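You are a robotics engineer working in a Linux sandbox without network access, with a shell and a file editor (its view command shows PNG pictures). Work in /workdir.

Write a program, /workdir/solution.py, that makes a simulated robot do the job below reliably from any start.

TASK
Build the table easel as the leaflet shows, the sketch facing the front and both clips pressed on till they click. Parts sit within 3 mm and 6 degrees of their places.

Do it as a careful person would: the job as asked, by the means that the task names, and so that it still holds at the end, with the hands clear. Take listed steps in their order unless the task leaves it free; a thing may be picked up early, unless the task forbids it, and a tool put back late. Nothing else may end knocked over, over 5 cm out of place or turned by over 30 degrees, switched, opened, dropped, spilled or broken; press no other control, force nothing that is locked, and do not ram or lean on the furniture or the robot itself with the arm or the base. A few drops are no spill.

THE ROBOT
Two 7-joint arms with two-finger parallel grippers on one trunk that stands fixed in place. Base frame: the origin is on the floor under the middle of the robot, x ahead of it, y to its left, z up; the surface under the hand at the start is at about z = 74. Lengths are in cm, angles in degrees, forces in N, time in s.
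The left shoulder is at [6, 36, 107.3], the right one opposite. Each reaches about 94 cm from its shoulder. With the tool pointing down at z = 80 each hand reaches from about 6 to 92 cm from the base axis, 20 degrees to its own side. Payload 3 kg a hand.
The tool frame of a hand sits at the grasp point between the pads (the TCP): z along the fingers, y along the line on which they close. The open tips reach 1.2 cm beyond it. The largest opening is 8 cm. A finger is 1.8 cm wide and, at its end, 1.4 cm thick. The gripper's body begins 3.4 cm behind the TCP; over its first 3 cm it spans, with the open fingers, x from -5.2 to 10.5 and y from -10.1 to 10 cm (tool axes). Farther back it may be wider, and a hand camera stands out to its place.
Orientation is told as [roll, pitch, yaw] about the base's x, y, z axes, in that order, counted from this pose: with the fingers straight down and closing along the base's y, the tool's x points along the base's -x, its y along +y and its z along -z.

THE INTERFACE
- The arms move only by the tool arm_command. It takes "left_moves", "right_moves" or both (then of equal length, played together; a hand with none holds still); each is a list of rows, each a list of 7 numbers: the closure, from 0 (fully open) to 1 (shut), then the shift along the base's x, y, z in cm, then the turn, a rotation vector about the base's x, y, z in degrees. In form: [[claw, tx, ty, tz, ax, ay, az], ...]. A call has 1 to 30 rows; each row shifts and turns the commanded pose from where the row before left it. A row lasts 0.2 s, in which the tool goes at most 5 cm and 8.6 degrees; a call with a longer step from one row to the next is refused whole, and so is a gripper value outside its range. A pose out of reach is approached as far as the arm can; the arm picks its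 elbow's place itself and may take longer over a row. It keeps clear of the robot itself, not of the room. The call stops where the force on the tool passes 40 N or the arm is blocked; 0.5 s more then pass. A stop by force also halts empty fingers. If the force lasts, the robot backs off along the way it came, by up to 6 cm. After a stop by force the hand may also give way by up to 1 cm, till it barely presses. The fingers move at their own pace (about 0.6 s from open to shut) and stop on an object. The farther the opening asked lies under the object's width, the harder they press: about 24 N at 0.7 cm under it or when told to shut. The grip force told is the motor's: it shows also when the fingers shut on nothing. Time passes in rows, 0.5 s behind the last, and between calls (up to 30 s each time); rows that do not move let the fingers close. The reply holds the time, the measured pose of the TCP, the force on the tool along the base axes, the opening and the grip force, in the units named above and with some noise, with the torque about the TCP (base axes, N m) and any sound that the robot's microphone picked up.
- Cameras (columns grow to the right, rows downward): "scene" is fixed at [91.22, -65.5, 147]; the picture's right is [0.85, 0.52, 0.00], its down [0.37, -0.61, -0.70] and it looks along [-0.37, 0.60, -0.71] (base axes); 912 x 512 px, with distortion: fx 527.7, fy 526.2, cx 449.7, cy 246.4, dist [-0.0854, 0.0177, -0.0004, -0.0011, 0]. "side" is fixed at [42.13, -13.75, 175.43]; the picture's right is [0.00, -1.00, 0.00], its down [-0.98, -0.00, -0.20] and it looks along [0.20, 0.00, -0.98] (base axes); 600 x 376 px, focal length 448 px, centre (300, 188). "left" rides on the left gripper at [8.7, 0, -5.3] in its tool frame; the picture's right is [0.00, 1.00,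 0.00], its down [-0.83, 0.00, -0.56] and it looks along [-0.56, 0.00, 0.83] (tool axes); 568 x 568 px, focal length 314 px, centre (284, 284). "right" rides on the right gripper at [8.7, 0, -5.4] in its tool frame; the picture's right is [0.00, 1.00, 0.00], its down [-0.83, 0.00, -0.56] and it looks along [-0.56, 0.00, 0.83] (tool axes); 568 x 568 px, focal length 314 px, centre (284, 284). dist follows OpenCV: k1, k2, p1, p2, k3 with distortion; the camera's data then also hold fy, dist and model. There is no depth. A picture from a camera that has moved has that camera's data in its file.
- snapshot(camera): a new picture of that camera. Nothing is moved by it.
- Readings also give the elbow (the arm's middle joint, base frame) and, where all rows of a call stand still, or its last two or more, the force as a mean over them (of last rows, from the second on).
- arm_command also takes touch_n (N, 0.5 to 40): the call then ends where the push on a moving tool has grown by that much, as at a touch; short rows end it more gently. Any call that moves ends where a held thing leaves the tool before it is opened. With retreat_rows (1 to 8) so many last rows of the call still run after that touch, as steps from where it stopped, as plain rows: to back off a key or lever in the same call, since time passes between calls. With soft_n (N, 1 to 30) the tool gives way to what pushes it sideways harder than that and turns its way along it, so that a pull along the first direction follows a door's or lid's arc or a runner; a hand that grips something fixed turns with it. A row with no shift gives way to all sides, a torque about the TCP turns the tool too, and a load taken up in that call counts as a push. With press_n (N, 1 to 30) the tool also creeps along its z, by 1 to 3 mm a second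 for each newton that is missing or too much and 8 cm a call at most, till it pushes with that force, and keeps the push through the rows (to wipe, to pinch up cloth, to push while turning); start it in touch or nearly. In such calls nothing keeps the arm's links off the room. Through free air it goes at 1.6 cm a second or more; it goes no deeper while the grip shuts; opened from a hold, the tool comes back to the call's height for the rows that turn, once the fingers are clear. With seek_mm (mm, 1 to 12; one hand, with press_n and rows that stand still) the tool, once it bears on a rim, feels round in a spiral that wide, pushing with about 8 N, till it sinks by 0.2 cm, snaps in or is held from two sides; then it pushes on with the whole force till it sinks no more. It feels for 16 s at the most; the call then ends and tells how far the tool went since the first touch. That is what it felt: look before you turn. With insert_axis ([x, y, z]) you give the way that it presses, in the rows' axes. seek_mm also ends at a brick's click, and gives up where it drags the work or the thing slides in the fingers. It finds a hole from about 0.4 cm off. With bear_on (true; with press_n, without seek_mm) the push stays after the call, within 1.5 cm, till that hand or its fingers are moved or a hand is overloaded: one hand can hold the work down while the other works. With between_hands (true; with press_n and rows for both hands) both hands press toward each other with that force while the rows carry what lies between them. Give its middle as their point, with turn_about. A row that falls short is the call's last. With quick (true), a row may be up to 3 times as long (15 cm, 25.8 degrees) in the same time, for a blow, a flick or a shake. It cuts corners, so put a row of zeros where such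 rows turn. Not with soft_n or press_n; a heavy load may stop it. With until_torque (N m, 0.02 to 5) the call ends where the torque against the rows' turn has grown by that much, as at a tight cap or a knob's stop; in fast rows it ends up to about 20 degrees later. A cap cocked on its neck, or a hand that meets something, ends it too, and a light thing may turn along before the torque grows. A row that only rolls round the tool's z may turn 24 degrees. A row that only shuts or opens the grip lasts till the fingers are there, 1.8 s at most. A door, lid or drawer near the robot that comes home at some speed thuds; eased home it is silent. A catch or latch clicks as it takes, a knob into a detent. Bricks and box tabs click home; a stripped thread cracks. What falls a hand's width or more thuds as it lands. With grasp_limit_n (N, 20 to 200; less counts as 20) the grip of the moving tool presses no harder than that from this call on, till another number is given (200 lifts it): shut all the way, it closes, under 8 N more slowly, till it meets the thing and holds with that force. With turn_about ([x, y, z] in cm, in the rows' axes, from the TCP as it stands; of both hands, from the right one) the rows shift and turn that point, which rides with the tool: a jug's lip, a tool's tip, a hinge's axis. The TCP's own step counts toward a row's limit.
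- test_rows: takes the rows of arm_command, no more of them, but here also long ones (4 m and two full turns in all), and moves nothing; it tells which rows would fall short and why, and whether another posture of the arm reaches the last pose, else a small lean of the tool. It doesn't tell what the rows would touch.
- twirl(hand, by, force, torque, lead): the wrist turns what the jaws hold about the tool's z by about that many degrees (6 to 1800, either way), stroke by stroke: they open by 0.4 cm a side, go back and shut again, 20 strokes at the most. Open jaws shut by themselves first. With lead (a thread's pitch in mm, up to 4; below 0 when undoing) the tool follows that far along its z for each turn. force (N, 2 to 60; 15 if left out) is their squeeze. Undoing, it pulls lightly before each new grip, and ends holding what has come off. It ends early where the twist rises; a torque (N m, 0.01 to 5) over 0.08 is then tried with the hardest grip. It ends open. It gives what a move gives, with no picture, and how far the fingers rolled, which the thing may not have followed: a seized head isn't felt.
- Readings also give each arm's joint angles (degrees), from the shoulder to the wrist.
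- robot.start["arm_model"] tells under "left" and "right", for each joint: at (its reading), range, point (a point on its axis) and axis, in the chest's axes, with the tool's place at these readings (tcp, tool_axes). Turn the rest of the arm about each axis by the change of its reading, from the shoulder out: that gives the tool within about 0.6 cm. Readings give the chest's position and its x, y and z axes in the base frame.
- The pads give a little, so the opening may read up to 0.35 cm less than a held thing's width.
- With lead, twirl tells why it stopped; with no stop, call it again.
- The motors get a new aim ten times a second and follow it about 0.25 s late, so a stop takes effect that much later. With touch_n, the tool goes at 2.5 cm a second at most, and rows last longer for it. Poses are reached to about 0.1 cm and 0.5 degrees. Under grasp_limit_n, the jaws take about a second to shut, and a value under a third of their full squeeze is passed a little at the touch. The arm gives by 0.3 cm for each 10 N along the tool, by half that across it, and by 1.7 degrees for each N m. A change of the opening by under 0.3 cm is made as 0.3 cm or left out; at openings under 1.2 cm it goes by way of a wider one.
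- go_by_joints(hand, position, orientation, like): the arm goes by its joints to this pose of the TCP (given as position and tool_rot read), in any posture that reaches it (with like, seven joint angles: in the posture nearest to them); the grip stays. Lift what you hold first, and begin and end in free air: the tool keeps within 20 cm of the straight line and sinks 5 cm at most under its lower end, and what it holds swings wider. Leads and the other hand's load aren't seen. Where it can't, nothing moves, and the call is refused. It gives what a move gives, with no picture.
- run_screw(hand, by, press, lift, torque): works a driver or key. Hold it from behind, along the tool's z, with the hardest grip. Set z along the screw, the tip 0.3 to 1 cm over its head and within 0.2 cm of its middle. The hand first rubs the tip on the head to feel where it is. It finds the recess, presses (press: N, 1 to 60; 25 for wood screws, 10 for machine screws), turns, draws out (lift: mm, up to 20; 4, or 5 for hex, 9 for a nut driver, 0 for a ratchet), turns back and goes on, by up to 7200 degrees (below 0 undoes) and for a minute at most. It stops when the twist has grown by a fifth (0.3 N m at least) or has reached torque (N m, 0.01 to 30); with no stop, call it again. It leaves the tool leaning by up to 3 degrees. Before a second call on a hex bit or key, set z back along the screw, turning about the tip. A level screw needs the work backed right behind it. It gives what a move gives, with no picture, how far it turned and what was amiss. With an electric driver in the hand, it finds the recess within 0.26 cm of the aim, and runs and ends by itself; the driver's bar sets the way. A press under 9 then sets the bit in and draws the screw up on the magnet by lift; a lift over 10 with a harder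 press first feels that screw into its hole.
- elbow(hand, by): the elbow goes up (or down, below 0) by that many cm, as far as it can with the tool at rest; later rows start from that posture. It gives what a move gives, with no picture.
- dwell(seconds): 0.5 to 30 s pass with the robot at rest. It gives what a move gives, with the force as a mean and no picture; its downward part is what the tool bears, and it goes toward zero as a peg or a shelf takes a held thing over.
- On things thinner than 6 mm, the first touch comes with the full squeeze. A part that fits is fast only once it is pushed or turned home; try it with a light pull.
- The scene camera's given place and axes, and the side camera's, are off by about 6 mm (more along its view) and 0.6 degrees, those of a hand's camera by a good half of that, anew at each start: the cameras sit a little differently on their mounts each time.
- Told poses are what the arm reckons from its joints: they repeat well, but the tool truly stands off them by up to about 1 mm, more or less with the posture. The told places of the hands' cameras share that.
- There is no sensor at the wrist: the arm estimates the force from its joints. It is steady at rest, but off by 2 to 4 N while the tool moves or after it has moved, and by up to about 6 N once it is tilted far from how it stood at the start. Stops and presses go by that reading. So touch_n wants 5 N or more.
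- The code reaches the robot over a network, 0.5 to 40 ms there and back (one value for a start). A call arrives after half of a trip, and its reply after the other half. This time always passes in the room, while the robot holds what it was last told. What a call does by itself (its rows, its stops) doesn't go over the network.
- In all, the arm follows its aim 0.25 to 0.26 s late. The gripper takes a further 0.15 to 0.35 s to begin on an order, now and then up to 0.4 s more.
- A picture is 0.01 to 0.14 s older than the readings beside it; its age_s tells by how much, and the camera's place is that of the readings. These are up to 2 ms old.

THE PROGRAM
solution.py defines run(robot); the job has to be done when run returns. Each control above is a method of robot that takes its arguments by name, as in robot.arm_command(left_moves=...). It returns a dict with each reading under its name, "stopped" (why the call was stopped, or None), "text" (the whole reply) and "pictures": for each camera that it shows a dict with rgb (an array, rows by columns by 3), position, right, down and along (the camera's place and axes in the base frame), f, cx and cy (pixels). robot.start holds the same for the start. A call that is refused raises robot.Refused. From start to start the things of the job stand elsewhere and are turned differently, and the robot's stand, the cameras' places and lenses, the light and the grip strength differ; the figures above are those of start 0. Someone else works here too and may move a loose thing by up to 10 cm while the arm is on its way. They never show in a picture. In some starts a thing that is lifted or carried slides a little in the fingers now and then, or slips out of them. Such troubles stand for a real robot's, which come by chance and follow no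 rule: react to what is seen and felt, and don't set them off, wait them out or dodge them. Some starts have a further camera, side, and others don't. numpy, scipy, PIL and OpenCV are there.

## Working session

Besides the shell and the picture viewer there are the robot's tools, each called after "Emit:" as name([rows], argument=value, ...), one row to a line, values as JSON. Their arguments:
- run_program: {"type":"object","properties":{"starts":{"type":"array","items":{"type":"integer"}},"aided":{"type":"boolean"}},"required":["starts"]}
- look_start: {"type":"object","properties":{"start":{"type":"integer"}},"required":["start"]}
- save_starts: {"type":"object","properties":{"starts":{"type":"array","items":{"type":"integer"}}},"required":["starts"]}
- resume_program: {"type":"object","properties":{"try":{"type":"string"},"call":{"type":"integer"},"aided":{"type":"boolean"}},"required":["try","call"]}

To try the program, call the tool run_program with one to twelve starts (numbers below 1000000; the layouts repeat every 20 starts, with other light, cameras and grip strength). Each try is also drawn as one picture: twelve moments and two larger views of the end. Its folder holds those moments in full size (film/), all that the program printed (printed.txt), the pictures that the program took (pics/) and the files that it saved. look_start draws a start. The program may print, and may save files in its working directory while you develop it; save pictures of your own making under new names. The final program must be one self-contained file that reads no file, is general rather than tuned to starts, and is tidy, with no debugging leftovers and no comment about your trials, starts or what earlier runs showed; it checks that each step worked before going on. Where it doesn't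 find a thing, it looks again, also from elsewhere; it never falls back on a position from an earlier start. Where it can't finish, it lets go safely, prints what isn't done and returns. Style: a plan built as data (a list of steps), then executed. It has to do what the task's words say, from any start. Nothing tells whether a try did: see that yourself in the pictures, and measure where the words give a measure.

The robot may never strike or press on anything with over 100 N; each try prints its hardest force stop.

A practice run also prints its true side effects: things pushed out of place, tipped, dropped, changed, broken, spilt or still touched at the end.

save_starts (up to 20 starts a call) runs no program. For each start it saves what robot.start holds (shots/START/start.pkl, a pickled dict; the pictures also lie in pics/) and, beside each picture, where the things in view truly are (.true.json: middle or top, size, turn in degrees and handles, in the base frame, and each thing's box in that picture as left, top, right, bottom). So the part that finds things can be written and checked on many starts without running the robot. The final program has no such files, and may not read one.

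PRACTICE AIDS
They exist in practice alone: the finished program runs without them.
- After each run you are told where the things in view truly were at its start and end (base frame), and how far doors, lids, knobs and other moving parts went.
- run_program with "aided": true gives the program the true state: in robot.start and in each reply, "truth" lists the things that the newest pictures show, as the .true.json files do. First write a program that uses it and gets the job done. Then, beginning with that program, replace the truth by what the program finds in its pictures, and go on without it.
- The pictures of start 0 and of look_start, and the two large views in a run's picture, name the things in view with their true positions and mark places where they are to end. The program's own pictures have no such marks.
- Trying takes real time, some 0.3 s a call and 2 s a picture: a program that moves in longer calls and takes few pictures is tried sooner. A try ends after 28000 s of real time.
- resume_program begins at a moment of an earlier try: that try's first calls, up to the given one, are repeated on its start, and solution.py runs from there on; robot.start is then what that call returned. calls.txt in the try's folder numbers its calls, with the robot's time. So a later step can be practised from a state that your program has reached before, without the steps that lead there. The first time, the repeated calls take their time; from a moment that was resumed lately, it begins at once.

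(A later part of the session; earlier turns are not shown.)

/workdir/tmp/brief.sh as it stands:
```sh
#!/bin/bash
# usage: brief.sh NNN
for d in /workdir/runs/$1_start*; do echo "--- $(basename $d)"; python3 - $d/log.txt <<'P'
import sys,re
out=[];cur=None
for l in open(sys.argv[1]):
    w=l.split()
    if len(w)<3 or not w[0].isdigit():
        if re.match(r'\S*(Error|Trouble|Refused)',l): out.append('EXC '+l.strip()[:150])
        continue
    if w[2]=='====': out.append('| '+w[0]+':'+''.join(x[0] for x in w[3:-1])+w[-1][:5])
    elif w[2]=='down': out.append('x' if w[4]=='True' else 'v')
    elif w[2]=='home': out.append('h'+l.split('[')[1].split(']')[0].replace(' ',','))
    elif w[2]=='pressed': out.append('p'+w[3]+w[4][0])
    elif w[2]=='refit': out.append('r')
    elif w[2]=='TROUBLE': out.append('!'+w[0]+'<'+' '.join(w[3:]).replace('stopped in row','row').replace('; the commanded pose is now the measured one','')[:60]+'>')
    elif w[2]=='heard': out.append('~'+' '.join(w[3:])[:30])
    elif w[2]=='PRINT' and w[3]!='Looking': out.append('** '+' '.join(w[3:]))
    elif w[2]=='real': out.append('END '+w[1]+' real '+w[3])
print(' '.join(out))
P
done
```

Emit:
run_program(starts=[103,94,95,96,97,105,110,111], aided=true)

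```text
start 103: the program ran to its end; ended at 795 s after 572 calls; force stops 0; side effects: none; picture: runs/048_start103/film.png
truly, at the start (base frame, cm): easel base middle [65.5, 0.0, 75.0], turned -90.0 degrees; easel side middle [74.5, 26.9, 82.1], turned -98.0 degrees; easel side middle [73.4, 19.0, 82.1], turned -98.0 degrees; cross rail middle [50.6, 16.2, 74.4], turned -91.0 degrees; cross rail middle [54.3, 20.9, 74.4], turned 87.0 degrees; pencil ledge middle [61.3, -27.6, 75.1], turned 91.0 degrees; drawing board middle [81.4, -29.4, 82.2], turned -93.0 degrees; stump cup middle [85.9, 1.8, 77.0], turned 13.0 degrees; board clip middle [74.4, -25.1, 77.9], turned -93.0 degrees; board clip middle [74.0, -33.1, 77.9], turned -93.0 degrees; slotted rack middle [69.0, 23.6, 74.9], turned -98.0 degrees; board holder middle [77.4, -29.2, 76.0], turned -93.0 degrees; brown mailer left inner wall middle [59.6, -51.6, 74.1], turned to 0.0 degrees (shut 90.0, open 0.0); brown mailer left wall top middle [59.6, -54.5, 74.1], turned to 0.0 degrees (shut 90.0, open 0.0); brown mailer left front ear middle [51.1, -57.9, 74.1], turned to -0.0 degrees (shut 90.0, open 0.0); brown mailer left outer wall middle [59.6, -57.5, 74.1], turned to -0.0 degrees (shut 90.0, open 0.0)
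truly, at the end (base frame, cm): easel base middle [65.5, 0.0, 75.0], turned -90.0 degrees; easel side middle [65.4, 8.5, 82.3], turned -90.0 degrees; easel side middle [65.5, -3.5, 82.3], turned -90.0 degrees; cross rail middle [67.7, 2.5, 88.4], turned -90.0 degrees; cross rail middle [70.3, 2.6, 78.0], turned 90.0 degrees; pencil ledge middle [61.5, 2.5, 78.9], turned -90.0 degrees; drawing board middle [64.9, 2.6, 86.8], turned -90.0 degrees; stump cup middle [85.9, 1.8, 77.0], turned 13.0 degrees; board clip middle [67.3, 8.1, 93.5], turned -90.0 degrees; board clip middle [67.3, -2.9, 93.5], turned -90.0 degrees
truly, parts that move: brown mailer left inner wall turns from 90 (shut) to 0 (open) degrees: 0 at the start, 0 to 0 on the way, 0 at the end; brown mailer left wall top turns from 90 (shut) to 0 (open) degrees: 0 at the start, 0 to 0 on the way, 0 at the end; brown mailer left front ear turns from 90 (shut) to 0 (open) degrees: -0 at the start, -0 to -0 on the way, -0 at the end; brown mailer left outer wall turns from 90 (shut) to 0 (open) degrees: -0 at the start, -0 to -0 on the way, -0 at the end; brown mailer front wall turns from 90 (shut) to 0 (open) degrees: 0 at the start, 0 to 0 on the way, 0 at the end; brown mailer left back ear turns from 90 (shut) to 0 (open) degrees: 0 at the start, 0 to 0 on the way, 0 at the end; brown mailer left lid wing turns from 90 (shut) to 0 (open) degrees: 0 at the start, 0 to 0 on the way, 0 at the end; brown mailer lid turns from 90 (shut) to 0 (open) degrees: -0 at the start, -0 to -0 on the way, -0 at the end
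Not done: cup.

start 94: the program ran to its end; ended at 597 s after 491 calls; force stops 0; side effects: none; picture: runs/048_start94/film.png
truly, at the start (base frame, cm): easel base middle [54.8, -4.8, 75.0], turned 26.0 degrees; easel side middle [55.9, 24.0, 82.1], turned -88.0 degrees; easel side middle [56.1, 16.0, 82.1], turned -88.0 degrees; cross rail middle [46.0, 19.7, 76.2], turned -88.0 degrees; cross rail middle [41.0, 19.6, 76.2], turned -88.0 degrees; pencil ledge middle [35.4, -4.0, 75.1], turned -98.0 degrees; drawing board middle [58.5, -31.2, 82.2], turned -89.0 degrees; stump cup middle [37.2, -34.7, 77.0], turned -8.0 degrees; board clip middle [51.2, -27.2, 77.9], turned -89.0 degrees; board clip middle [51.3, -35.2, 77.9], turned -89.0 degrees; slotted rack middle [51.0, 19.9, 74.9], turned -88.0 degrees; board holder middle [54.5, -31.2, 76.0], turned -89.0 degrees; easel leaflet middle [83.1, -9.1, 87.3], turned -86.0 degrees; eraser pack middle [62.0, -52.0, 74.9], turned -83.0 degrees; brown mailer left inner wall middle [44.6, -56.6, 74.1], turned to 0.0 degrees (shut 90.0, open 0.0); brown mailer left wall top middle [44.6, -59.5, 74.1], turned to 0.0 degrees (shut 90.0, open 0.0)
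truly, at the end (base frame, cm): easel base middle [54.8, -4.8, 75.0], turned 26.0 degrees; easel side middle [58.0, -3.3, 82.3], turned 26.0 degrees; easel side middle [47.2, -8.6, 82.3], turned 26.0 degrees; cross rail middle [50.5, -1.7, 78.0], turned -154.0 degrees; cross rail middle [51.6, -4.0, 88.4], turned 26.0 degrees; pencil ledge middle [54.3, -9.6, 78.9], turned 26.0 degrees; drawing board middle [52.9, -6.5, 86.8], turned 26.0 degrees; stump cup middle [61.7, 2.0, 77.8], turned 26.0 degrees; board clip middle [56.8, -1.9, 93.5], turned 26.0 degrees; board clip middle [46.9, -6.7, 93.5], turned 26.0 degrees; slotted rack middle [51.0, 19.9, 74.9], turned -88.0 degrees; board holder middle [54.5, -31.2, 76.0], turned -89.0 degrees
truly, parts that move: brown mailer left inner wall turns from 90 (shut) to 0 (open) degrees: 0 at the start, 0 to 0 on the way, 0 at the end; brown mailer left wall top turns from 90 (shut) to 0 (open) degrees: 0 at the start, 0 to 0 on the way, 0 at the end; brown mailer left front ear turns from 90 (shut) to 0 (open) degrees: -0 at the start, -0 to -0 on the way, -0 at the end; brown mailer left outer wall turns from 90 (shut) to 0 (open) degrees: -0 at the start, -0 to -0 on the way, -0 at the end; brown mailer left back ear turns from 90 (shut) to 0 (open) degrees: 0 at the start, 0 to 0 on the way, 0 at the end; brown mailer front wall turns from 90 (shut) to 0 (open) degrees: 0 at the start, 0 to 0 on the way, 0 at the end
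The easel is built.

start 95: the program ran to its end; ended at 740 s after 511 calls; force stops 0; side effects: none; picture: runs/048_start95/film.png
truly, at the start (base frame, cm): easel base middle [61.8, 3.4, 75.0], turned 96.0 degrees; easel side middle [68.9, 30.2, 82.1], turned -90.0 degrees; easel side middle [69.0, 22.2, 82.1], turned -90.0 degrees; cross rail middle [44.7, 27.1, 75.4], turned 54.0 degrees; cross rail middle [45.6, 7.6, 75.4], turned 61.0 degrees; pencil ledge middle [48.9, -19.6, 75.1], turned -167.0 degrees; drawing board middle [71.6, -29.1, 82.2], turned -85.0 degrees; stump cup middle [79.0, -14.8, 77.0], turned 41.0 degrees; board clip middle [64.1, -25.7, 77.9], turned -85.0 degrees; board clip middle [64.8, -33.7, 77.9], turned -85.0 degrees; slotted rack middle [63.9, 26.2, 74.9], turned -90.0 degrees; board holder middle [67.6, -29.4, 76.0], turned -85.0 degrees; brown mailer left inner wall middle [54.6, -51.6, 74.1], turned to 0.0 degrees (shut 90.0, open 0.0); brown mailer left wall top middle [54.6, -54.5, 74.1], turned to 0.0 degrees (shut 90.0, open 0.0); eraser pack middle [72.0, -47.0, 74.9], turned -83.0 degrees; brown mailer left outer wall middle [54.6, -57.5, 74.1], turned to -0.0 degrees (shut 90.0, open 0.0)
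truly, at the end (base frame, cm): easel base middle [61.8, 3.4, 75.0], turned 96.0 degrees; easel side middle [61.5, 6.9, 82.3], turned 96.0 degrees; easel side middle [62.8, -5.1, 82.3], turned 96.0 degrees; cross rail middle [60.0, 0.6, 88.4], turned -84.0 degrees; cross rail middle [57.4, 0.4, 78.0], turned -84.0 degrees; pencil ledge middle [66.1, 1.3, 78.9], turned 96.0 degrees; drawing board middle [62.7, 0.9, 86.8], turned 96.0 degrees; stump cup middle [57.8, 12.1, 77.8], turned -83.0 degrees; board clip middle [59.7, 6.1, 93.5], turned -83.0 degrees; board clip middle [60.9, -4.8, 93.5], turned 96.0 degrees; slotted rack middle [63.9, 26.2, 74.9], turned -90.0 degrees
truly, parts that move: brown mailer left inner wall turns from 90 (shut) to 0 (open) degrees: 0 at the start, 0 to 0 on the way, 0 at the end; brown mailer left wall top turns from 90 (shut) to 0 (open) degrees: 0 at the start, 0 to 0 on the way, 0 at the end; brown mailer left outer wall turns from 90 (shut) to 0 (open) degrees: -0 at the start, -0 to -0 on the way, -0 at the end; brown mailer left front ear turns from 90 (shut) to 0 (open) degrees: -0 at the start, -0 to -0 on the way, -0 at the end; brown mailer front wall turns from 90 (shut) to 0 (open) degrees: 0 at the start, 0 to 0 on the way, 0 at the end; brown mailer left back ear turns from 90 (shut) to 0 (open) degrees: 0 at the start, 0 to 0 on the way, 0 at the end; brown mailer left lid wing turns from 90 (shut) to 0 (open) degrees: 0 at the start, 0 to 0 on the way, 0 at the end
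The easel is built.

start 96: the program ran to its end; ended at 863 s after 709 calls; force stops 0; side effects: none; picture: runs/048_start96/film.png
truly, at the start (base frame, cm): easel base middle [56.5, 10.1, 75.0], turned -50.0 degrees; easel side middle [57.5, 38.5, 82.1], turned -90.0 degrees; easel side middle [57.5, 30.5, 82.1], turned -90.0 degrees; cross rail middle [59.7, 43.8, 75.4], turned -178.0 degrees; cross rail middle [35.8, 32.1, 75.4], turned 76.0 degrees; pencil ledge middle [34.9, 9.9, 75.1], turned -82.0 degrees; drawing board middle [65.5, -19.1, 82.2], turned -89.0 degrees; stump cup middle [49.9, -9.0, 77.0], turned -46.0 degrees; board clip middle [58.2, -15.2, 77.9], turned -89.0 degrees; board clip middle [58.4, -23.2, 77.9], turned -89.0 degrees; slotted rack middle [52.5, 34.5, 74.9], turned -90.0 degrees; board holder middle [61.5, -19.2, 76.0], turned -89.0 degrees; easel leaflet middle [86.0, 3.2, 87.3], turned -94.0 degrees; eraser pack middle [62.0, -37.0, 74.9], turned -83.0 degrees; brown mailer left inner wall middle [44.6, -41.6, 74.1], turned to 0.0 degrees (shut 90.0, open 0.0)
truly, at the end (base frame, cm): easel base middle [56.5, 10.0, 75.0], turned -50.0 degrees; easel side middle [51.0, 16.5, 82.3], turned -50.0 degrees; easel side middle [58.7, 7.3, 82.3], turned -50.0 degrees; cross rail middle [56.6, 13.3, 88.4], turned 130.0 degrees; cross rail middle [58.5, 15.0, 78.0], turned -50.0 degrees; pencil ledge middle [51.8, 9.4, 78.9], turned -50.0 degrees; drawing board middle [54.4, 11.5, 86.8], turned -50.0 degrees; stump cup middle [64.7, 5.0, 77.8], turned 40.0 degrees; board clip middle [52.7, 17.2, 93.5], turned -50.0 degrees; board clip middle [59.8, 8.8, 93.5], turned -50.0 degrees; slotted rack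 middle [52.5, 34.5, 74.9], turned -90.0 degrees; brown mailer left inner wall middle [44.6, -41.6, 74.1], turned to 0.0 degrees (shut 90.0, open 0.0); board holder middle [61.5, -19.2, 76.0], turned -89.0 degrees; brown mailer left wall top middle [44.6, -44.5, 74.1], turned to 0.0 degrees (shut 90.0, open 0.0); eraser pack middle [62.0, -37.0, 74.9], turned -83.0 degrees; brown mailer left outer wall middle [44.6, -47.5, 74.1], turned to -0.0 degrees (shut 90.0, open 0.0)
truly, parts that move: brown mailer left inner wall turns from 90 (shut) to 0 (open) degrees: 0 at the start, 0 to 0 on the way, 0 at the end; brown mailer left wall top turns from 90 (shut) to 0 (open) degrees: 0 at the start, 0 to 0 on the way, 0 at the end; brown mailer left outer wall turns from 90 (shut) to 0 (open) degrees: -0 at the start, -0 to -0 on the way, -0 at the end; brown mailer left lid wing turns from 90 (shut) to 0 (open) degrees: 0 at the start, 0 to 0 on the way, 0 at the end; brown mailer left back ear turns from 90 (shut) to 0 (open) degrees: 0 at the start, 0 to 0 on the way, 0 at the end; brown mailer front wall turns from 90 (shut) to 0 (open) degrees: 0 at the start, 0 to 0 on the way, 0 at the end; brown mailer left front ear turns from 90 (shut) to 0 (open) degrees: -0 at the start, -0 to -0 on the way, -0 at the end; brown mailer right front ear turns from 90 (shut) to 0 (open) degrees: -0 at the start, -0 to -0 on the way, -0 at the end
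The easel is built.

start 97: the program ran to its end; ended at 592 s after 497 calls; force stops 0; side effects: none; picture: runs/048_start97/film.png
truly, at the start (base frame, cm): easel base middle [63.1, 0.3, 75.0], turned -87.0 degrees; easel side middle [68.9, 29.1, 82.1], turned -89.0 degrees; easel side middle [69.1, 21.1, 82.1], turned -89.0 degrees; cross rail middle [45.7, 22.5, 75.4], turned -99.0 degrees; cross rail middle [54.0, 24.8, 76.2], turned -89.0 degrees; pencil ledge middle [41.5, -1.2, 75.1], turned 96.0 degrees; drawing board middle [66.2, -26.7, 82.2], turned -86.0 degrees; stump cup middle [48.6, -0.9, 77.0], turned -173.0 degrees; board clip middle [58.7, -23.2, 77.9], turned -86.0 degrees; board clip middle [59.3, -31.2, 77.9], turned -86.0 degrees; board holder middle [62.2, -27.0, 76.0], turned -86.0 degrees; slotted rack middle [64.0, 25.0, 74.9], turned -89.0 degrees; eraser pack middle [72.0, -47.0, 74.9], turned -83.0 degrees; brown mailer left inner wall middle [54.6, -51.6, 74.1], turned to 0.0 degrees (shut 90.0, open 0.0); brown mailer left wall top middle [54.6, -54.5, 74.1], turned to 0.0 degrees (shut 90.0, open 0.0); easel leaflet middle [89.9, 13.3, 87.3], turned -89.0 degrees
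truly, at the end (base frame, cm): easel base middle [63.1, 0.3, 75.0], turned -87.0 degrees; easel side middle [62.5, 8.8, 82.3], turned -87.0 degrees; easel side middle [63.2, -3.2, 82.3], turned -87.0 degrees; cross rail middle [67.7, 3.0, 78.0], turned -87.0 degrees; cross rail middle [65.1, 2.9, 88.4], turned -87.0 degrees; pencil ledge middle [58.9, 2.6, 78.9], turned -87.0 degrees; drawing board middle [62.3, 2.8, 86.8], turned -87.0 degrees; stump cup middle [66.6, -8.8, 77.8], turned -86.0 degrees; board clip middle [64.4, 8.4, 93.5], turned -87.0 degrees; board clip middle [65.0, -2.6, 93.5], turned -86.0 degrees; board holder middle [62.2, -27.0, 76.0], turned -86.0 degrees; slotted rack middle [64.0, 25.0, 74.9], turned -89.0 degrees
truly, parts that move: brown mailer left inner wall turns from 90 (shut) to 0 (open) degrees: 0 at the start, 0 to 0 on the way, 0 at the end; brown mailer left wall top turns from 90 (shut) to 0 (open) degrees: 0 at the start, 0 to 0 on the way, 0 at the end; brown mailer left outer wall turns from 90 (shut) to 0 (open) degrees: -0 at the start, -0 to -0 on the way, -0 at the end; brown mailer left back ear turns from 90 (shut) to 0 (open) degrees: 0 at the start, 0 to 0 on the way, 0 at the end; brown mailer left front ear turns from 90 (shut) to 0 (open) degrees: -0 at the start, -0 to -0 on the way, -0 at the end; brown mailer front wall turns from 90 (shut) to 0 (open) degrees: 0 at the start, 0 to 0 on the way, 0 at the end; brown mailer left lid wing turns from 90 (shut) to 0 (open) degrees: 0 at the start, 0 to 0 on the way, 0 at the end
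The easel is built.

start 105: the program ran to its end; ended at 603 s after 457 calls; force stops 0; side effects: none; picture: runs/048_start105/film.png
truly, at the start (base frame, cm): easel base middle [43.6, 7.3, 75.0], turned -90.0 degrees; easel side middle [52.5, 33.5, 82.1], turned -90.0 degrees; easel side middle [52.5, 25.5, 82.1], turned -90.0 degrees; cross rail middle [61.1, 12.0, 75.4], turned -118.0 degrees; cross rail middle [28.7, 28.9, 75.4], turned 82.0 degrees; pencil ledge middle [31.5, 8.0, 75.1], turned -90.0 degrees; drawing board middle [50.1, -22.1, 82.2], turned -115.0 degrees; stump cup middle [30.8, -14.5, 77.0], turned -38.0 degrees; board clip middle [45.3, -15.4, 77.9], turned -115.0 degrees; board clip middle [41.9, -22.7, 77.9], turned -115.0 degrees; slotted rack middle [47.5, 29.5, 74.9], turned -90.0 degrees; board holder middle [46.5, -20.4, 76.0], turned -115.0 degrees; easel leaflet middle [76.9, 7.9, 87.3], turned -90.0 degrees; eraser pack middle [57.0, -42.0, 74.9], turned -83.0 degrees; brown mailer left inner wall middle [39.6, -46.6, 74.1], turned to 0.0 degrees (shut 90.0, open 0.0)
truly, at the end (base frame, cm): easel base middle [43.5, 7.3, 75.0], turned -90.0 degrees; easel side middle [43.5, 15.8, 82.3], turned -90.0 degrees; easel side middle [43.5, 3.7, 82.3], turned -90.0 degrees; cross rail middle [48.3, 9.7, 78.0], turned 90.0 degrees; cross rail middle [45.7, 9.8, 88.4], turned 90.0 degrees; pencil ledge middle [39.5, 9.7, 78.9], turned -90.0 degrees; drawing board middle [42.9, 9.7, 86.8], turned -90.0 degrees; stump cup middle [46.6, -1.9, 77.8], turned 180.0 degrees; board clip middle [45.3, 15.2, 93.5], turned -90.0 degrees; board clip middle [45.3, 4.2, 93.5], turned -90.0 degrees; slotted rack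 middle [47.5, 29.5, 74.9], turned -90.0 degrees; board holder middle [46.5, -20.5, 76.0], turned -115.0 degrees; eraser pack middle [57.0, -42.0, 74.9], turned -83.0 degrees; brown mailer left inner wall middle [39.6, -46.6, 74.1], turned to 0.0 degrees (shut 90.0, open 0.0)
truly, parts that move: brown mailer left inner wall turns from 90 (shut) to 0 (open) degrees: 0 at the start, 0 to 0 on the way, 0 at the end; brown mailer left wall top turns from 90 (shut) to 0 (open) degrees: 0 at the start, 0 to 0 on the way, 0 at the end; brown mailer left back ear turns from 90 (shut) to 0 (open) degrees: 0 at the start, 0 to 0 on the way, 0 at the end; brown mailer left outer wall turns from 90 (shut) to 0 (open) degrees: -0 at the start, -0 to -0 on the way, -0 at the end; brown mailer left front ear turns from 90 (shut) to 0 (open) degrees: -0 at the start, -0 to -0 on the way, -0 at the end; brown mailer front wall turns from 90 (shut) to 0 (open) degrees: 0 at the start, 0 to 0 on the way, 0 at the end
The easel is built.

start 110: the program ran to its end; ended at 715 s after 515 calls; force stops 0; side effects: none; picture: runs/048_start110/film.png
truly, at the start (base frame, cm): easel base middle [49.1, 10.0, 75.0], turned 114.0 degrees; easel side middle [54.2, 38.7, 82.1], turned -90.0 degrees; easel side middle [54.3, 30.7, 82.1], turned -90.0 degrees; cross rail middle [29.2, 22.0, 75.4], turned 71.0 degrees; cross rail middle [39.3, 34.5, 76.2], turned -90.0 degrees; pencil ledge middle [32.5, 2.5, 75.1], turned -92.0 degrees; drawing board middle [47.7, -19.5, 82.2], turned -91.0 degrees; stump cup middle [33.4, -11.1, 77.0], turned 67.0 degrees; board clip middle [40.6, -15.3, 77.9], turned -91.0 degrees; board clip middle [40.4, -23.3, 77.9],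 turned -91.0 degrees; slotted rack middle [49.3, 34.6, 74.9], turned -90.0 degrees; easel leaflet middle [75.4, -1.9, 87.3], turned -83.0 degrees; board holder middle [43.7, -19.4, 76.0], turned -91.0 degrees; eraser pack middle [57.0, -37.0, 74.9], turned -83.0 degrees
truly, at the end (base frame, cm): easel base middle [49.1, 10.0, 75.0], turned 114.0 degrees; easel side middle [47.8, 13.2, 82.3], turned 114.0 degrees; easel side middle [52.6, 2.2, 82.3], turned 114.0 degrees; cross rail middle [45.8, 5.8, 78.0], turned 114.0 degrees; cross rail middle [48.2, 6.8, 88.4], turned -66.0 degrees; pencil ledge middle [53.8, 9.3, 78.9], turned 114.0 degrees; drawing board middle [50.7, 8.1, 86.8], turned 114.0 degrees; stump cup middle [42.6, 17.2, 77.8], turned 114.0 degrees; board clip middle [46.3, 12.1, 93.5], turned -66.0 degrees; board clip middle [50.7, 2.0, 93.5], turned -66.0 degrees; board holder middle [43.7, -19.4, 76.0], turned -91.0 degrees; slotted rack middle [49.3, 34.6, 74.9], turned -90.0 degrees; eraser pack middle [57.0, -37.0, 74.9], turned -83.0 degrees; brown mailer left inner wall middle [39.6, -41.6, 74.1], turned to 0.0 degrees (shut 90.0, open 0.0); brown mailer left wall top middle [39.6, -44.5, 74.1], turned to 0.0 degrees (shut 90.0, open 0.0)
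truly, parts that move: brown mailer left inner wall turns from 90 (shut) to 0 (open) degrees: 0 at the start, 0 to 0 on the way, 0 at the end; brown mailer left wall top turns from 90 (shut) to 0 (open) degrees: 0 at the start, 0 to 0 on the way, 0 at the end; brown mailer left back ear turns from 90 (shut) to 0 (open) degrees: 0 at the start, 0 to 0 on the way, 0 at the end; brown mailer left lid wing turns from 90 (shut) to 0 (open) degrees: 0 at the start, 0 to 0 on the way, 0 at the end; brown mailer front wall turns from 90 (shut) to 0 (open) degrees: 0 at the start, 0 to 0 on the way, 0 at the end; brown mailer left outer wall turns from 90 (shut) to 0 (open) degrees: -0 at the start, -0 to -0 on the way, -0 at the end; brown mailer left front ear turns from 90 (shut) to 0 (open) degrees: -0 at the start, -0 to -0 on the way, -0 at the end; brown mailer back wall turns from 90 (shut) to 0 (open) degrees: -0 at the start, -0 to -0 on the way, -0 at the end
The easel is built.

start 111: the program ran to its end; ended at 588 s after 476 calls; force stops 0; side effects: none; picture: runs/048_start111/film.png
truly, at the start (base frame, cm): easel base middle [55.3, -4.0, 75.0], turned -99.0 degrees; easel side middle [72.5, 33.5, 82.1], turned -90.0 degrees; easel side middle [72.5, 25.5, 82.1], turned -90.0 degrees; cross rail middle [49.8, 22.1, 75.4], turned 94.0 degrees; cross rail middle [57.5, 29.5, 76.2], turned -90.0 degrees; pencil ledge middle [81.2, 7.0, 75.1], turned -53.0 degrees; drawing board middle [78.5, -13.7, 82.2], turned -78.0 degrees; stump cup middle [56.5, -27.8, 77.0], turned -168.0 degrees; board clip middle [70.6, -11.3, 77.9], turned -78.0 degrees; board clip middle [72.3, -19.2, 77.9], turned -78.0 degrees; board holder middle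 [74.6, -14.6, 76.0], turned -78.0 degrees; slotted rack middle [67.5, 29.5, 74.9], turned -90.0 degrees; brown mailer left inner wall middle [59.6, -46.6, 74.1], turned to 0.0 degrees (shut 90.0, open 0.0); brown mailer left wall top middle [59.6, -49.5, 74.1], turned to 0.0 degrees (shut 90.0, open 0.0); brown mailer left front ear middle [51.1, -52.9, 74.1], turned to -0.0 degrees (shut 90.0, open 0.0); brown mailer left outer wall middle [59.6, -52.5, 74.1], turned to -0.0 degrees (shut 90.0, open 0.0)
truly, at the end (base frame, cm): easel base middle [55.3, -4.0, 75.0], turned -99.0 degrees; easel side middle [56.6, 4.5, 82.3], turned -99.0 degrees; easel side middle [54.7, -7.4, 82.3], turned -99.0 degrees; cross rail middle [60.4, -2.3, 78.0], turned 81.0 degrees; cross rail middle [57.8, -1.8, 88.4], turned -99.0 degrees; pencil ledge middle [51.7, -0.8, 78.9], turned -99.0 degrees; drawing board middle [55.1, -1.3, 86.8], turned -99.0 degrees; stump cup middle [56.8, -13.5, 77.8], turned 81.0 degrees; board clip middle [58.3, 3.7, 93.5], turned 81.0 degrees; board clip middle [56.6, -7.2, 93.5], turned -99.0 degrees
truly, parts that move: brown mailer left inner wall turns from 90 (shut) to 0 (open) degrees: 0 at the start, 0 to 0 on the way, 0 at the end; brown mailer left wall top turns from 90 (shut) to 0 (open) degrees: 0 at the start, 0 to 0 on the way, 0 at the end; brown mailer left front ear turns from 90 (shut) to 0 (open) degrees: -0 at the start, -0 to -0 on the way, -0 at the end; brown mailer left outer wall turns from 90 (shut) to 0 (open) degrees: -0 at the start, -0 to -0 on the way, -0 at the end; brown mailer front wall turns from 90 (shut) to 0 (open) degrees: 0 at the start, 0 to 0 on the way, 0 at the end; brown mailer left back ear turns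 from 90 (shut) to 0 (open) degrees: 0 at the start, 0 to 0 on the way, 0 at the end; brown mailer left lid wing turns from 90 (shut) to 0 (open) degrees: 0 at the start, 0 to 0 on the way, 0 at the end
The easel is built.
```

```bash
cd /workdir; tmp/brief.sh 048 | sed 's/ h[-0-9.,]*//g; s/~snap //g'; grep -h TRUE runs/048_*/log.txt | cut -c1-260; grep "====\|TROUBLE\|found\|way \|moved\|reconsider\|PRINT [NT]" runs/048_start103/log.txt | cut -c1-150
```

```text
--- 048_start103
| 20:rside | 31:rside v | 68:lside v | 106:lrail | 134:lrail v v v v v | 183:trail | 213:trail v v v v | 255:ledge r v v v | 308:board r v | 347:lclip v v p18T | 401:rclip v v p18T | 446:cup !451<the part is not where it was> | 480:cup !480<no grip leads from where the cup is to its seat> | 502:cup !502<no grip leads from where the cup is to its seat> | 524:cup !524<no grip leads from where the cup is to its seat> | 546:cup !546<no grip leads from where the cup is to its seat> ** Not done: cup. END 795s real 1154.35
--- 048_start105
| 20:rside v | 59:lside v | 97:lrail v v v v | 153:trail v v v v | 207:ledge v v | 252:board v r | 290:lclip v v p18T | 338:rclip v r v p18T | 394:cup v ** The easel is built. END 603s real 987.75
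--- 048_start110
| 20:lside v | 60:rside v | 100:lrail v v v v | 153:trail v v v v | 206:ledge r | 227:ledge r v v | 268:board v | 307:rclip v v p18T | 352:lclip v v p18T r | 403:cup !415<there is no clear way for the leftand> | 422:cup !424<there is no clear way for the leftand> | 444:cup | 455:cup v ** The easel is built. END 715s real 1169.91
--- 048_start111
| 20:rside v | 59:lside v | 97:lrail v v v v v v v | 174:trail v v v v | 227:ledge v v | 272:board r v | 310:lclip v v p18T | 355:rclip v v p18T | 412:cup v ** The easel is built. END 588s real 920.34
--- 048_start94
| 20:lside v | 60:rside v | 101:lrail v v v v v | 159:trail r v v v v v v v v | 244:ledge v v | 287:board v | 325:rclip v v p18T | 376:lclip v v p18T | 428:cup v ** The easel is built. END 597s real 950.8
--- 048_start95
| 20:lside v | 59:rside v | 97:lrail v v v v | 150:trail v v v v | 204:ledge v v | 250:board r v | 290:rclip v v p18T r | 335:lclip v v r p18T | 391:cup !396<the part is not where it was> | 426:cup | 448:cup r v ** The easel is built. END 740s real 1094.63
--- 048_start96
| 20:rside v | 59:lside !73<row 6 (leftand): theeld thing left the tool> | 106:lside | 134:lside v | 163:lrail v v v v | 216:trail v v v v v v v v v v v v v v v v v v v v v !395<the part does not go in> | 402:trail | 413:trail v v v v v | 469:ledge v v | 512:board r v | 550:lclip r v v p18T | 602:rclip v v p18T | 647:cup v ** The easel is built. END 863s real 1327.43
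--- 048_start97
| 20:rside v | 59:lside v | 97:lrail v v v v x v v | 171:trail v v v x x x x v | 256:ledge v v | 300:board v | 339:lclip r r v r v r p18T r | 390:rclip v v p18T | 435:cup v ** The easel is built. END 592s real 986.16
572 795s TRUE les [0 -0.04 0] ris [0 0.05 0] lor [-0.1 0.03 -0.03] tor [0 0.09 -0.01] lel [0 -0.02 -0.03] bob [-0.1 -0.05 -0.04] lec [-0.1 0.14 -0.05] ric [-0.1 0.13 -0.05] cuc [-10.99 17.42 -0.92]
457 603s TRUE les [-0.01 -0.01 -0.01] ris [0.09 0 0.01] lor [0.09 0 0] tor [-0.02 -0.01 0] lel [0.1 -0.06 -0.05] bob [0.08 -0.14 -0.04] lec [0.07 0 -0.05] ric [0.07 0.02 -0.04] cuc [-0.01 0.11 0.01]
515 715s TRUE les [-0.06 -0.06 -0.01] ris [-0.06 -0.07 0.01] lor [-0.03 -0.08 -0.01] tor [-0.09 -0.06 -0.01] lel [-0.03 -0.06 -0.04] bob [0.1 -0.2 -0.04] lec [0 0 -0.06] ric [0.02 -0.01 -0.04] cuc [0 0.08 0.01]
476 588s TRUE les [-0.08 -0.09 0.02] ris [-0.03 -0.02 -0.01] lor [0 -0.04 0] tor [-0.05 -0.06 0] lel [-0.06 -0.12 -0.04] bob [-0.11 -0.14 -0.03] lec [-0.05 -0.04 -0.03] ric [-0.02 0.06 -0.05] cuc [-0.07 0.04 -0.02]
491 597s TRUE les [0 -0.07 0] ris [0.03 -0.08 0] lor [0.01 -0.13 0.01] tor [-0.02 -0.09 0] lel [-0.07 -0.14 -0.06] bob [0.05 -0.23 -0.04] lec [0.07 -0.03 -0.04] ric [0.08 -0.1 -0.04] cuc [-0.01 0.05 0]
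511 740s TRUE les [-0.06 -0.07 0] ris [0.01 -0.07 0] lor [-0.01 -0.1 0] tor [-0.09 -0.1 0] lel [-0.05 -0.1 -0.05] bob [-0.08 -0.14 -0.04] lec [-0.05 0.01 -0.04] ric [-0.09 0.03 -0.04] cuc [-0.12 0.04 0]
709 863s TRUE les [-0.02 -0.01 -0.01] ris [-0.03 -0.04 0] lor [-0.04 -0.04 -0.01] tor [0.03 0.03 -0.01] lel [-0.07 -0.02 -0.05] bob [-0.01 -0.15 -0.04] lec [0.03 -0.02 -0.05] ric [0.02 0.01 -0.04] cuc [-0.1 0.06 0]
497 592s TRUE les [-0.02 -0.04 0] ris [0 -0.04 0] lor [0.07 -0.02 -0.04] tor [0.02 0.06 -0.02] lel [-0.04 -0.07 -0.02] bob [-0.05 -0.08 -0.04] lec [-0.02 0.13 -0.06] ric [0 0.1 -0.05] cuc [0.09 0 -0.02]
20 22s found base 0.93 [65.6 -0.09 75.02] [0 0 1]
20 22s found rack 0.83 [69.05 23.56 74.91] [0 0 1]
20 22s found holder 0.8 [77.49 -29.35 76.02] [0 0 1]
20 22s found side 0.87 [73.52 18.92 82.1] [0 0 1]
20 22s found side 0.84 [74.57 26.88 82.09] [0 0 1]
20 22s found board 0.76 [81.46 -29.54 82.21] [0 -0.01 1]
20 22s found clip 0.9 [74.1 -33.19 77.91] [0 0.02 1]
20 22s found clip 0.88 [74.47 -25.2 77.93] [0 0.02 1]
20 22s found ledge 0.87 [61.42 -27.67 75.13] [0 0 1]
20 22s found rail 0.95 [50.59 16.08 74.45] [0 1 0]
20 22s found rail 0.94 [54.31 20.83 74.46] [0 1 0]
20 22s found cup 0.52 [77.09 -47.48 74.95] [-0.2 0.96 -0.19]
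20 22s ==== right side
20 22s way right side drag left [-0.01 2.16 1.45] 0 0 [55.72 27.78 74.46] None
31 69s ==== right side
31 69s way right side put in left [0 0.7 12.3] 0.9 0.19 [65.57 -3.55 74.81] None
68 109s ==== left side
68 109s way left side put in left [0 0.7 12.3] 0.9 0.12 [65.48 8.49 74.79] None
106 149s ==== low rail
106 149s way low rail hand over left [-7.96 1.16 1.4] 2.8 49.14 [67.83 -1.02 91.53] [3 0 2.6]
134 205s ==== low rail
134 205s way low rail put in right [3 0 2.6] 0.9 7.51 [70.34 2.47 76.59] None
183 254s ==== top rail
183 254s way top rail hand over left [-7.92 1.06 1.4] 2.8 45.19 [68.03 8.22 92.73] [3 0 1.8]
213 307s ==== top rail
213 307s way top rail put in right [3 0 1.8] 0.9 14.96 [67.78 2.48 87.05] None
255 354s ==== ledge
255 354s way ledge put in right [8.8 0 1.8] 2.9 22.51 [61.65 2.41 77.74] None
308 421s ==== board
308 421s way board put in right [0 0 13.3] 0.6 19.55 [62.69 2.43 79.51] None
347 469s ==== left clip
347 469s way left clip put in right [0 0 2] 1.3 23.51 [66.87 7.93 92.3] None
401 524s ==== right clip
401 524s way right clip put in right [0 0 2] 1.3 18.88 [66.87 -3.03 92.3] None
446 573s ==== cup
446 573s way cup hand over right [0 1.1 0.8] 3.6 54.46 [66.33 -0.71 103.58] [0 -1.1 4.6]
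451 602s TROUBLE the part is not where it was
480 637s reconsider cup 0.37 0.82
480 637s moved [86.01 1.74 77.03] [0 0 1]
480 637s ==== cup
480 637s TROUBLE no grip leads from where the cup is to its seat
502 677s ==== cup
502 677s TROUBLE no grip leads from where the cup is to its seat
524 714s ==== cup
524 714s TROUBLE no grip leads from where the cup is to its seat
546 752s ==== cup
546 752s TROUBLE no grip leads from where the cup is to its seat
572 795s PRINT Not done: cup.
```

View /workdir/runs/048_start103/film.png

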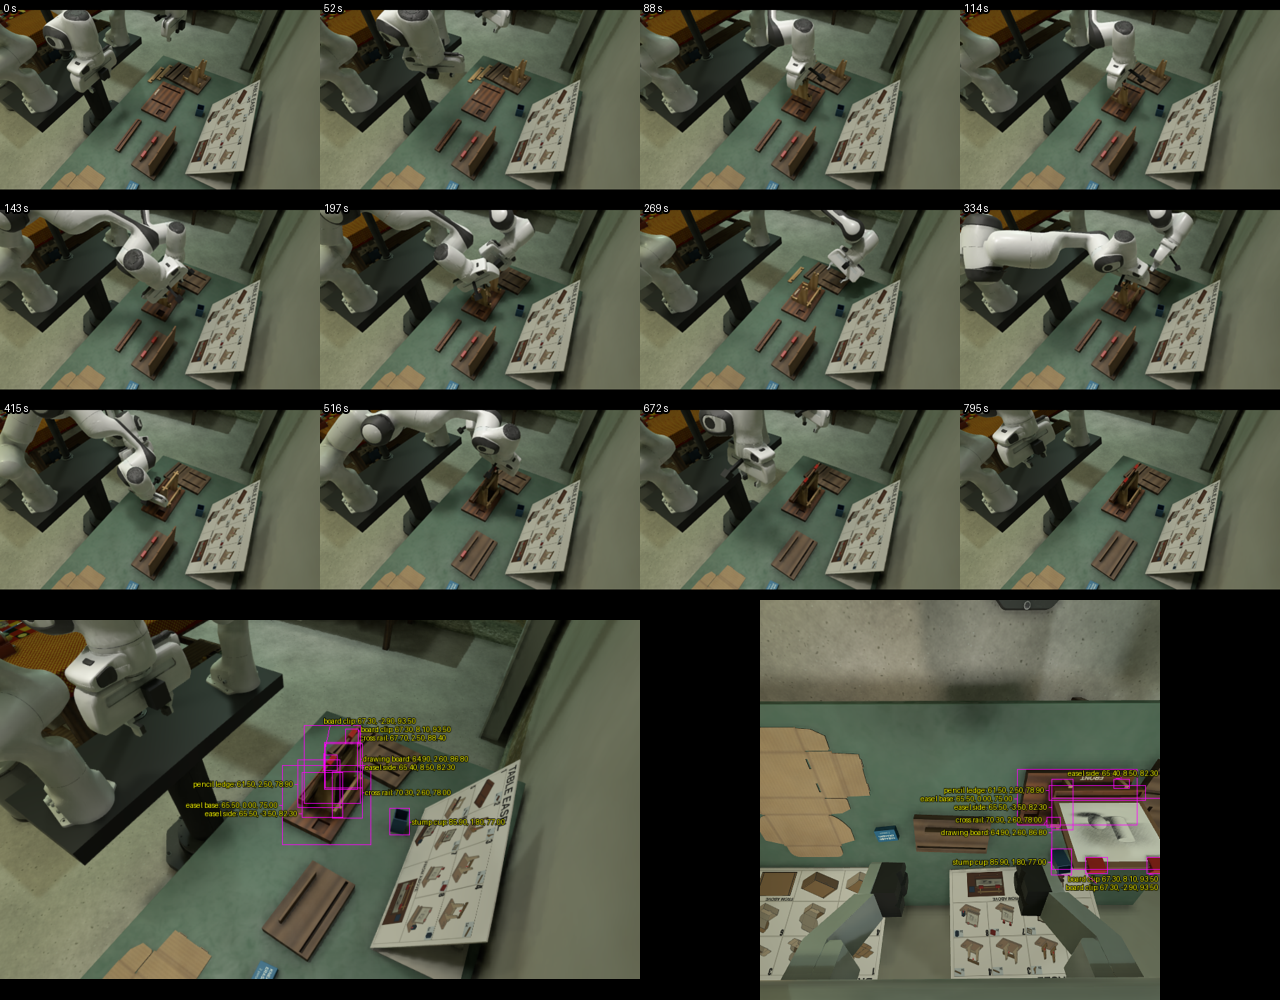

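```bash
cd /workdir; grep "seeking cup" runs/048_start103/log.txt | head; grep -h "found cup" runs/04[2678]_*/log.txt | awk '{print $5}' | sort -n | tr '\n' ' '; echo; for k in base rack holder side board clip ledge rail; do echo -n "$k: "; grep -h "^20 .*found $k" runs/04[2678]_*/log.txt | awk '{print $5}' | sort -n | head -8 | tr '\n' ' '; echo; done; awk '/==== top rail/{c++} c==1' runs/048_start96/log.txt | grep -v "measure\|relocate" | cut -c1-110 | sed -n 8,60p
```

```text
20 22s seeking cup 1 False 0
20 22s seeking cup 14 False 0.36
20 22s seeking cup 1 True 0.36
20 22s seeking cup 0 True 0.36
20 22s seeking cup 8 True 0.52
480 637s seeking cup 2 False 0.47
480 637s seeking cup 14 False 0.82
0.5 0.52 0.7 0.71 0.71 0.71 0.71 0.72 0.73 0.73 0.74 0.74 0.74 0.75 0.75 0.75 0.75 0.75 0.76 0.76 0.76 0.77 0.77 0.79 0.79 0.82 0.83 0.85 0.85 0.86 0.86 0.87 0.9 
base: 0.89 0.9 0.92 0.92 0.93 0.93 0.93 0.93 
rack: 0.56 0.58 0.61 0.63 0.64 0.65 0.65 0.66 
holder: 0.73 0.74 0.77 0.78 0.78 0.8 0.8 0.81 
side: 0.66 0.75 0.75 0.76 0.78 0.78 0.79 0.79 
board: 0.58 0.66 0.71 0.72 0.72 0.73 0.73 0.73 
clip: 0.76 0.77 0.77 0.78 0.79 0.8 0.8 0.8 
ledge: 0.6 0.65 0.66 0.67 0.69 0.69 0.72 0.73 
rail: 0.72 0.75 0.78 0.79 0.81 0.81 0.81 0.82 
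240 350s rim 2.8 1 [0 0.25]
243 355s down -0.35 False [3.14 2.45] [[-0.01 0.22] [-0.02 0.2]] [0.8 -0.6 0.6]
245 355s at [3.18 2.44] [[0.02 0.2] [-0.06 0.28]] 0.06
245 355s rim 2.8 0 [0 0.25]
248 359s down -0.35 False [2.43 1.8] [[0.04 0.25] [-0.03 0.23]] [0.8 0.1 -0.2]
250 359s at [2.42 1.8] [[0.01 0.3] [-0.03 0.29]] 0.02
250 359s rim 1.4 1 [0 0]
253 364s down -0.35 False [1.8 1.16] [[-0.03 0.04] [-0.07 0.03]] [0 0.1 1.7]
255 364s at [1.82 1.39] [[0.05 -0.01] [0.01 -0.02]] 0.03
255 364s rim 1.4 0 [0 0]
258 368s down -0.35 False [1.04 1.76] [[0.01 0.02] [-0.05 0.01]] [1 -0.3 0.6]
260 368s at [1.03 1.74] [[-0.01 0.12] [-0.01 0.11]] -0.02
260 368s rim 1.4 1 [0 0]
263 372s down -0.35 False [0.47 1.29] [[-0.01 0.02] [-0.02 -0.01]] [0.4 1.3 2.4]
265 372s at [0.47 1.43] [[0.03 0.02] [0.04 -0.09]] -0.06
265 372s rim 1.4 1 [0 0]
268 374s at [1.06 1.94] [[-0.05 0.03] [0 -0.01]] -0.08
271 378s down -0.35 False [0.47 1.22] [[-0.08 -0.04] [-0.03 0.01]] [-0.5 0 1.7]
273 378s at [0.47 1.41] [[0 -0.04] [0.03 0]] -0.07
273 378s rim 1.4 1 [0.04 0.04]
276 380s at [1.09 1.93] [[-0.06 0.03] [-0.03 0.09]] -0.06
279 384s down -0.35 False [0.46 1.21] [[0.02 0.02] [0.06 0.07]] [0.2 -0.3 2]
281 384s at [0.48 1.42] [[-0.02 -0.03] [0.02 0.01]] -0.08
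281 384s rim 1.4 1 [-0.04 -0.04]
284 386s at [1.08 1.88] [[-0.07 -0.02] [-0.03 0.04]] -0.06
287 390s down -0.35 False [0.44 1.24] [[-0.1 0.02] [-0.06 -0.02]] [0.4 -0.5 2.2]
289 390s at [0.45 1.39] [[0 -0.02] [0.04 -0.02]] -0.07
289 390s rim 1.4 1 [0.04 -0.04]
292 392s at [1.05 1.93] [[-0.04 -0.04] [-0.02 -0.06]] -0.05
295 396s down -0.35 False [0.4 1.15] [[0.05 0.01] [0.07 -0.01]] [1 -1.2 1.6]
297 396s at [0.43 1.4] [[0.01 0] [0.03 -0.02]] -0.07
297 396s rim 1.4 1 [-0.04 0.04]
300 397s at [1.07 1.91] [[-0.04 0.13] [-0.03 0.15]] -0.04
303 401s down -0.35 False [0.46 1.23] [[-0.01 0.06] [0 0.07]] [-1.2 -0.2 1.9]
305 401s at [0.46 1.4] [[0 -0.02] [0.03 -0.04]] -0.06
305 401s rim 1.4 1 [0 0]
308 403s at [1.03 1.82] [[-0.04 0.03] [-0.03 0.03]] -0.04
311 407s down -0.35 False [0.47 1.26] [[0.02 -0.02] [0.04 -0.03]] [0 0 2.7]
313 407s at [0.45 1.4] [[0.04 -0.03] [0.03 -0.04]] -0.03
313 407s rim 1.4 1 [0.08 0]
316 409s at [1.11 1.96] [[0.05 0.02] [-0.01 0]] 0.02
319 413s down -0.35 False [0.36 1.12] [[0.15 0] [0.11 0.01]] [-0.4 -0.3 2.6]
321 413s at [0.4 1.43] [[0.04 -0.01] [0.1 0.06]] -0.1
321 413s rim 1.4 1 [0 0.08]
324 415s at [1.07 1.9] [[0.03 0.11] [0.02 0.07]] -0.02
327 419s down -0.35 False [0.38 1.13] [[-0.04 0.09] [-0.04 0.09]] [0.1 -0.2 3.5]
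329 419s at [0.38 1.38] [[0.05 0.06] [0.05 0.05]] -0.04
329 419s rim 1.4 1 [-0.08 0]
332 421s at [1.09 1.94] [[-0.04 0.08] [-0.02 0.05]] -0.05
335 425s down -0.35 False [0.45 1.23] [[-0.09 -0.05] [-0.07 0.03]] [0.9 0.8 2.3]
337 425s at [0.39 1.4] [[0 -0.02] [0.02 -0.01]] -0.06
337 425s rim 1.4 1 [0 -0.08]
340 427s at [1 1.87] [[0 -0.07] [-0.04 -0.1]] 0
```

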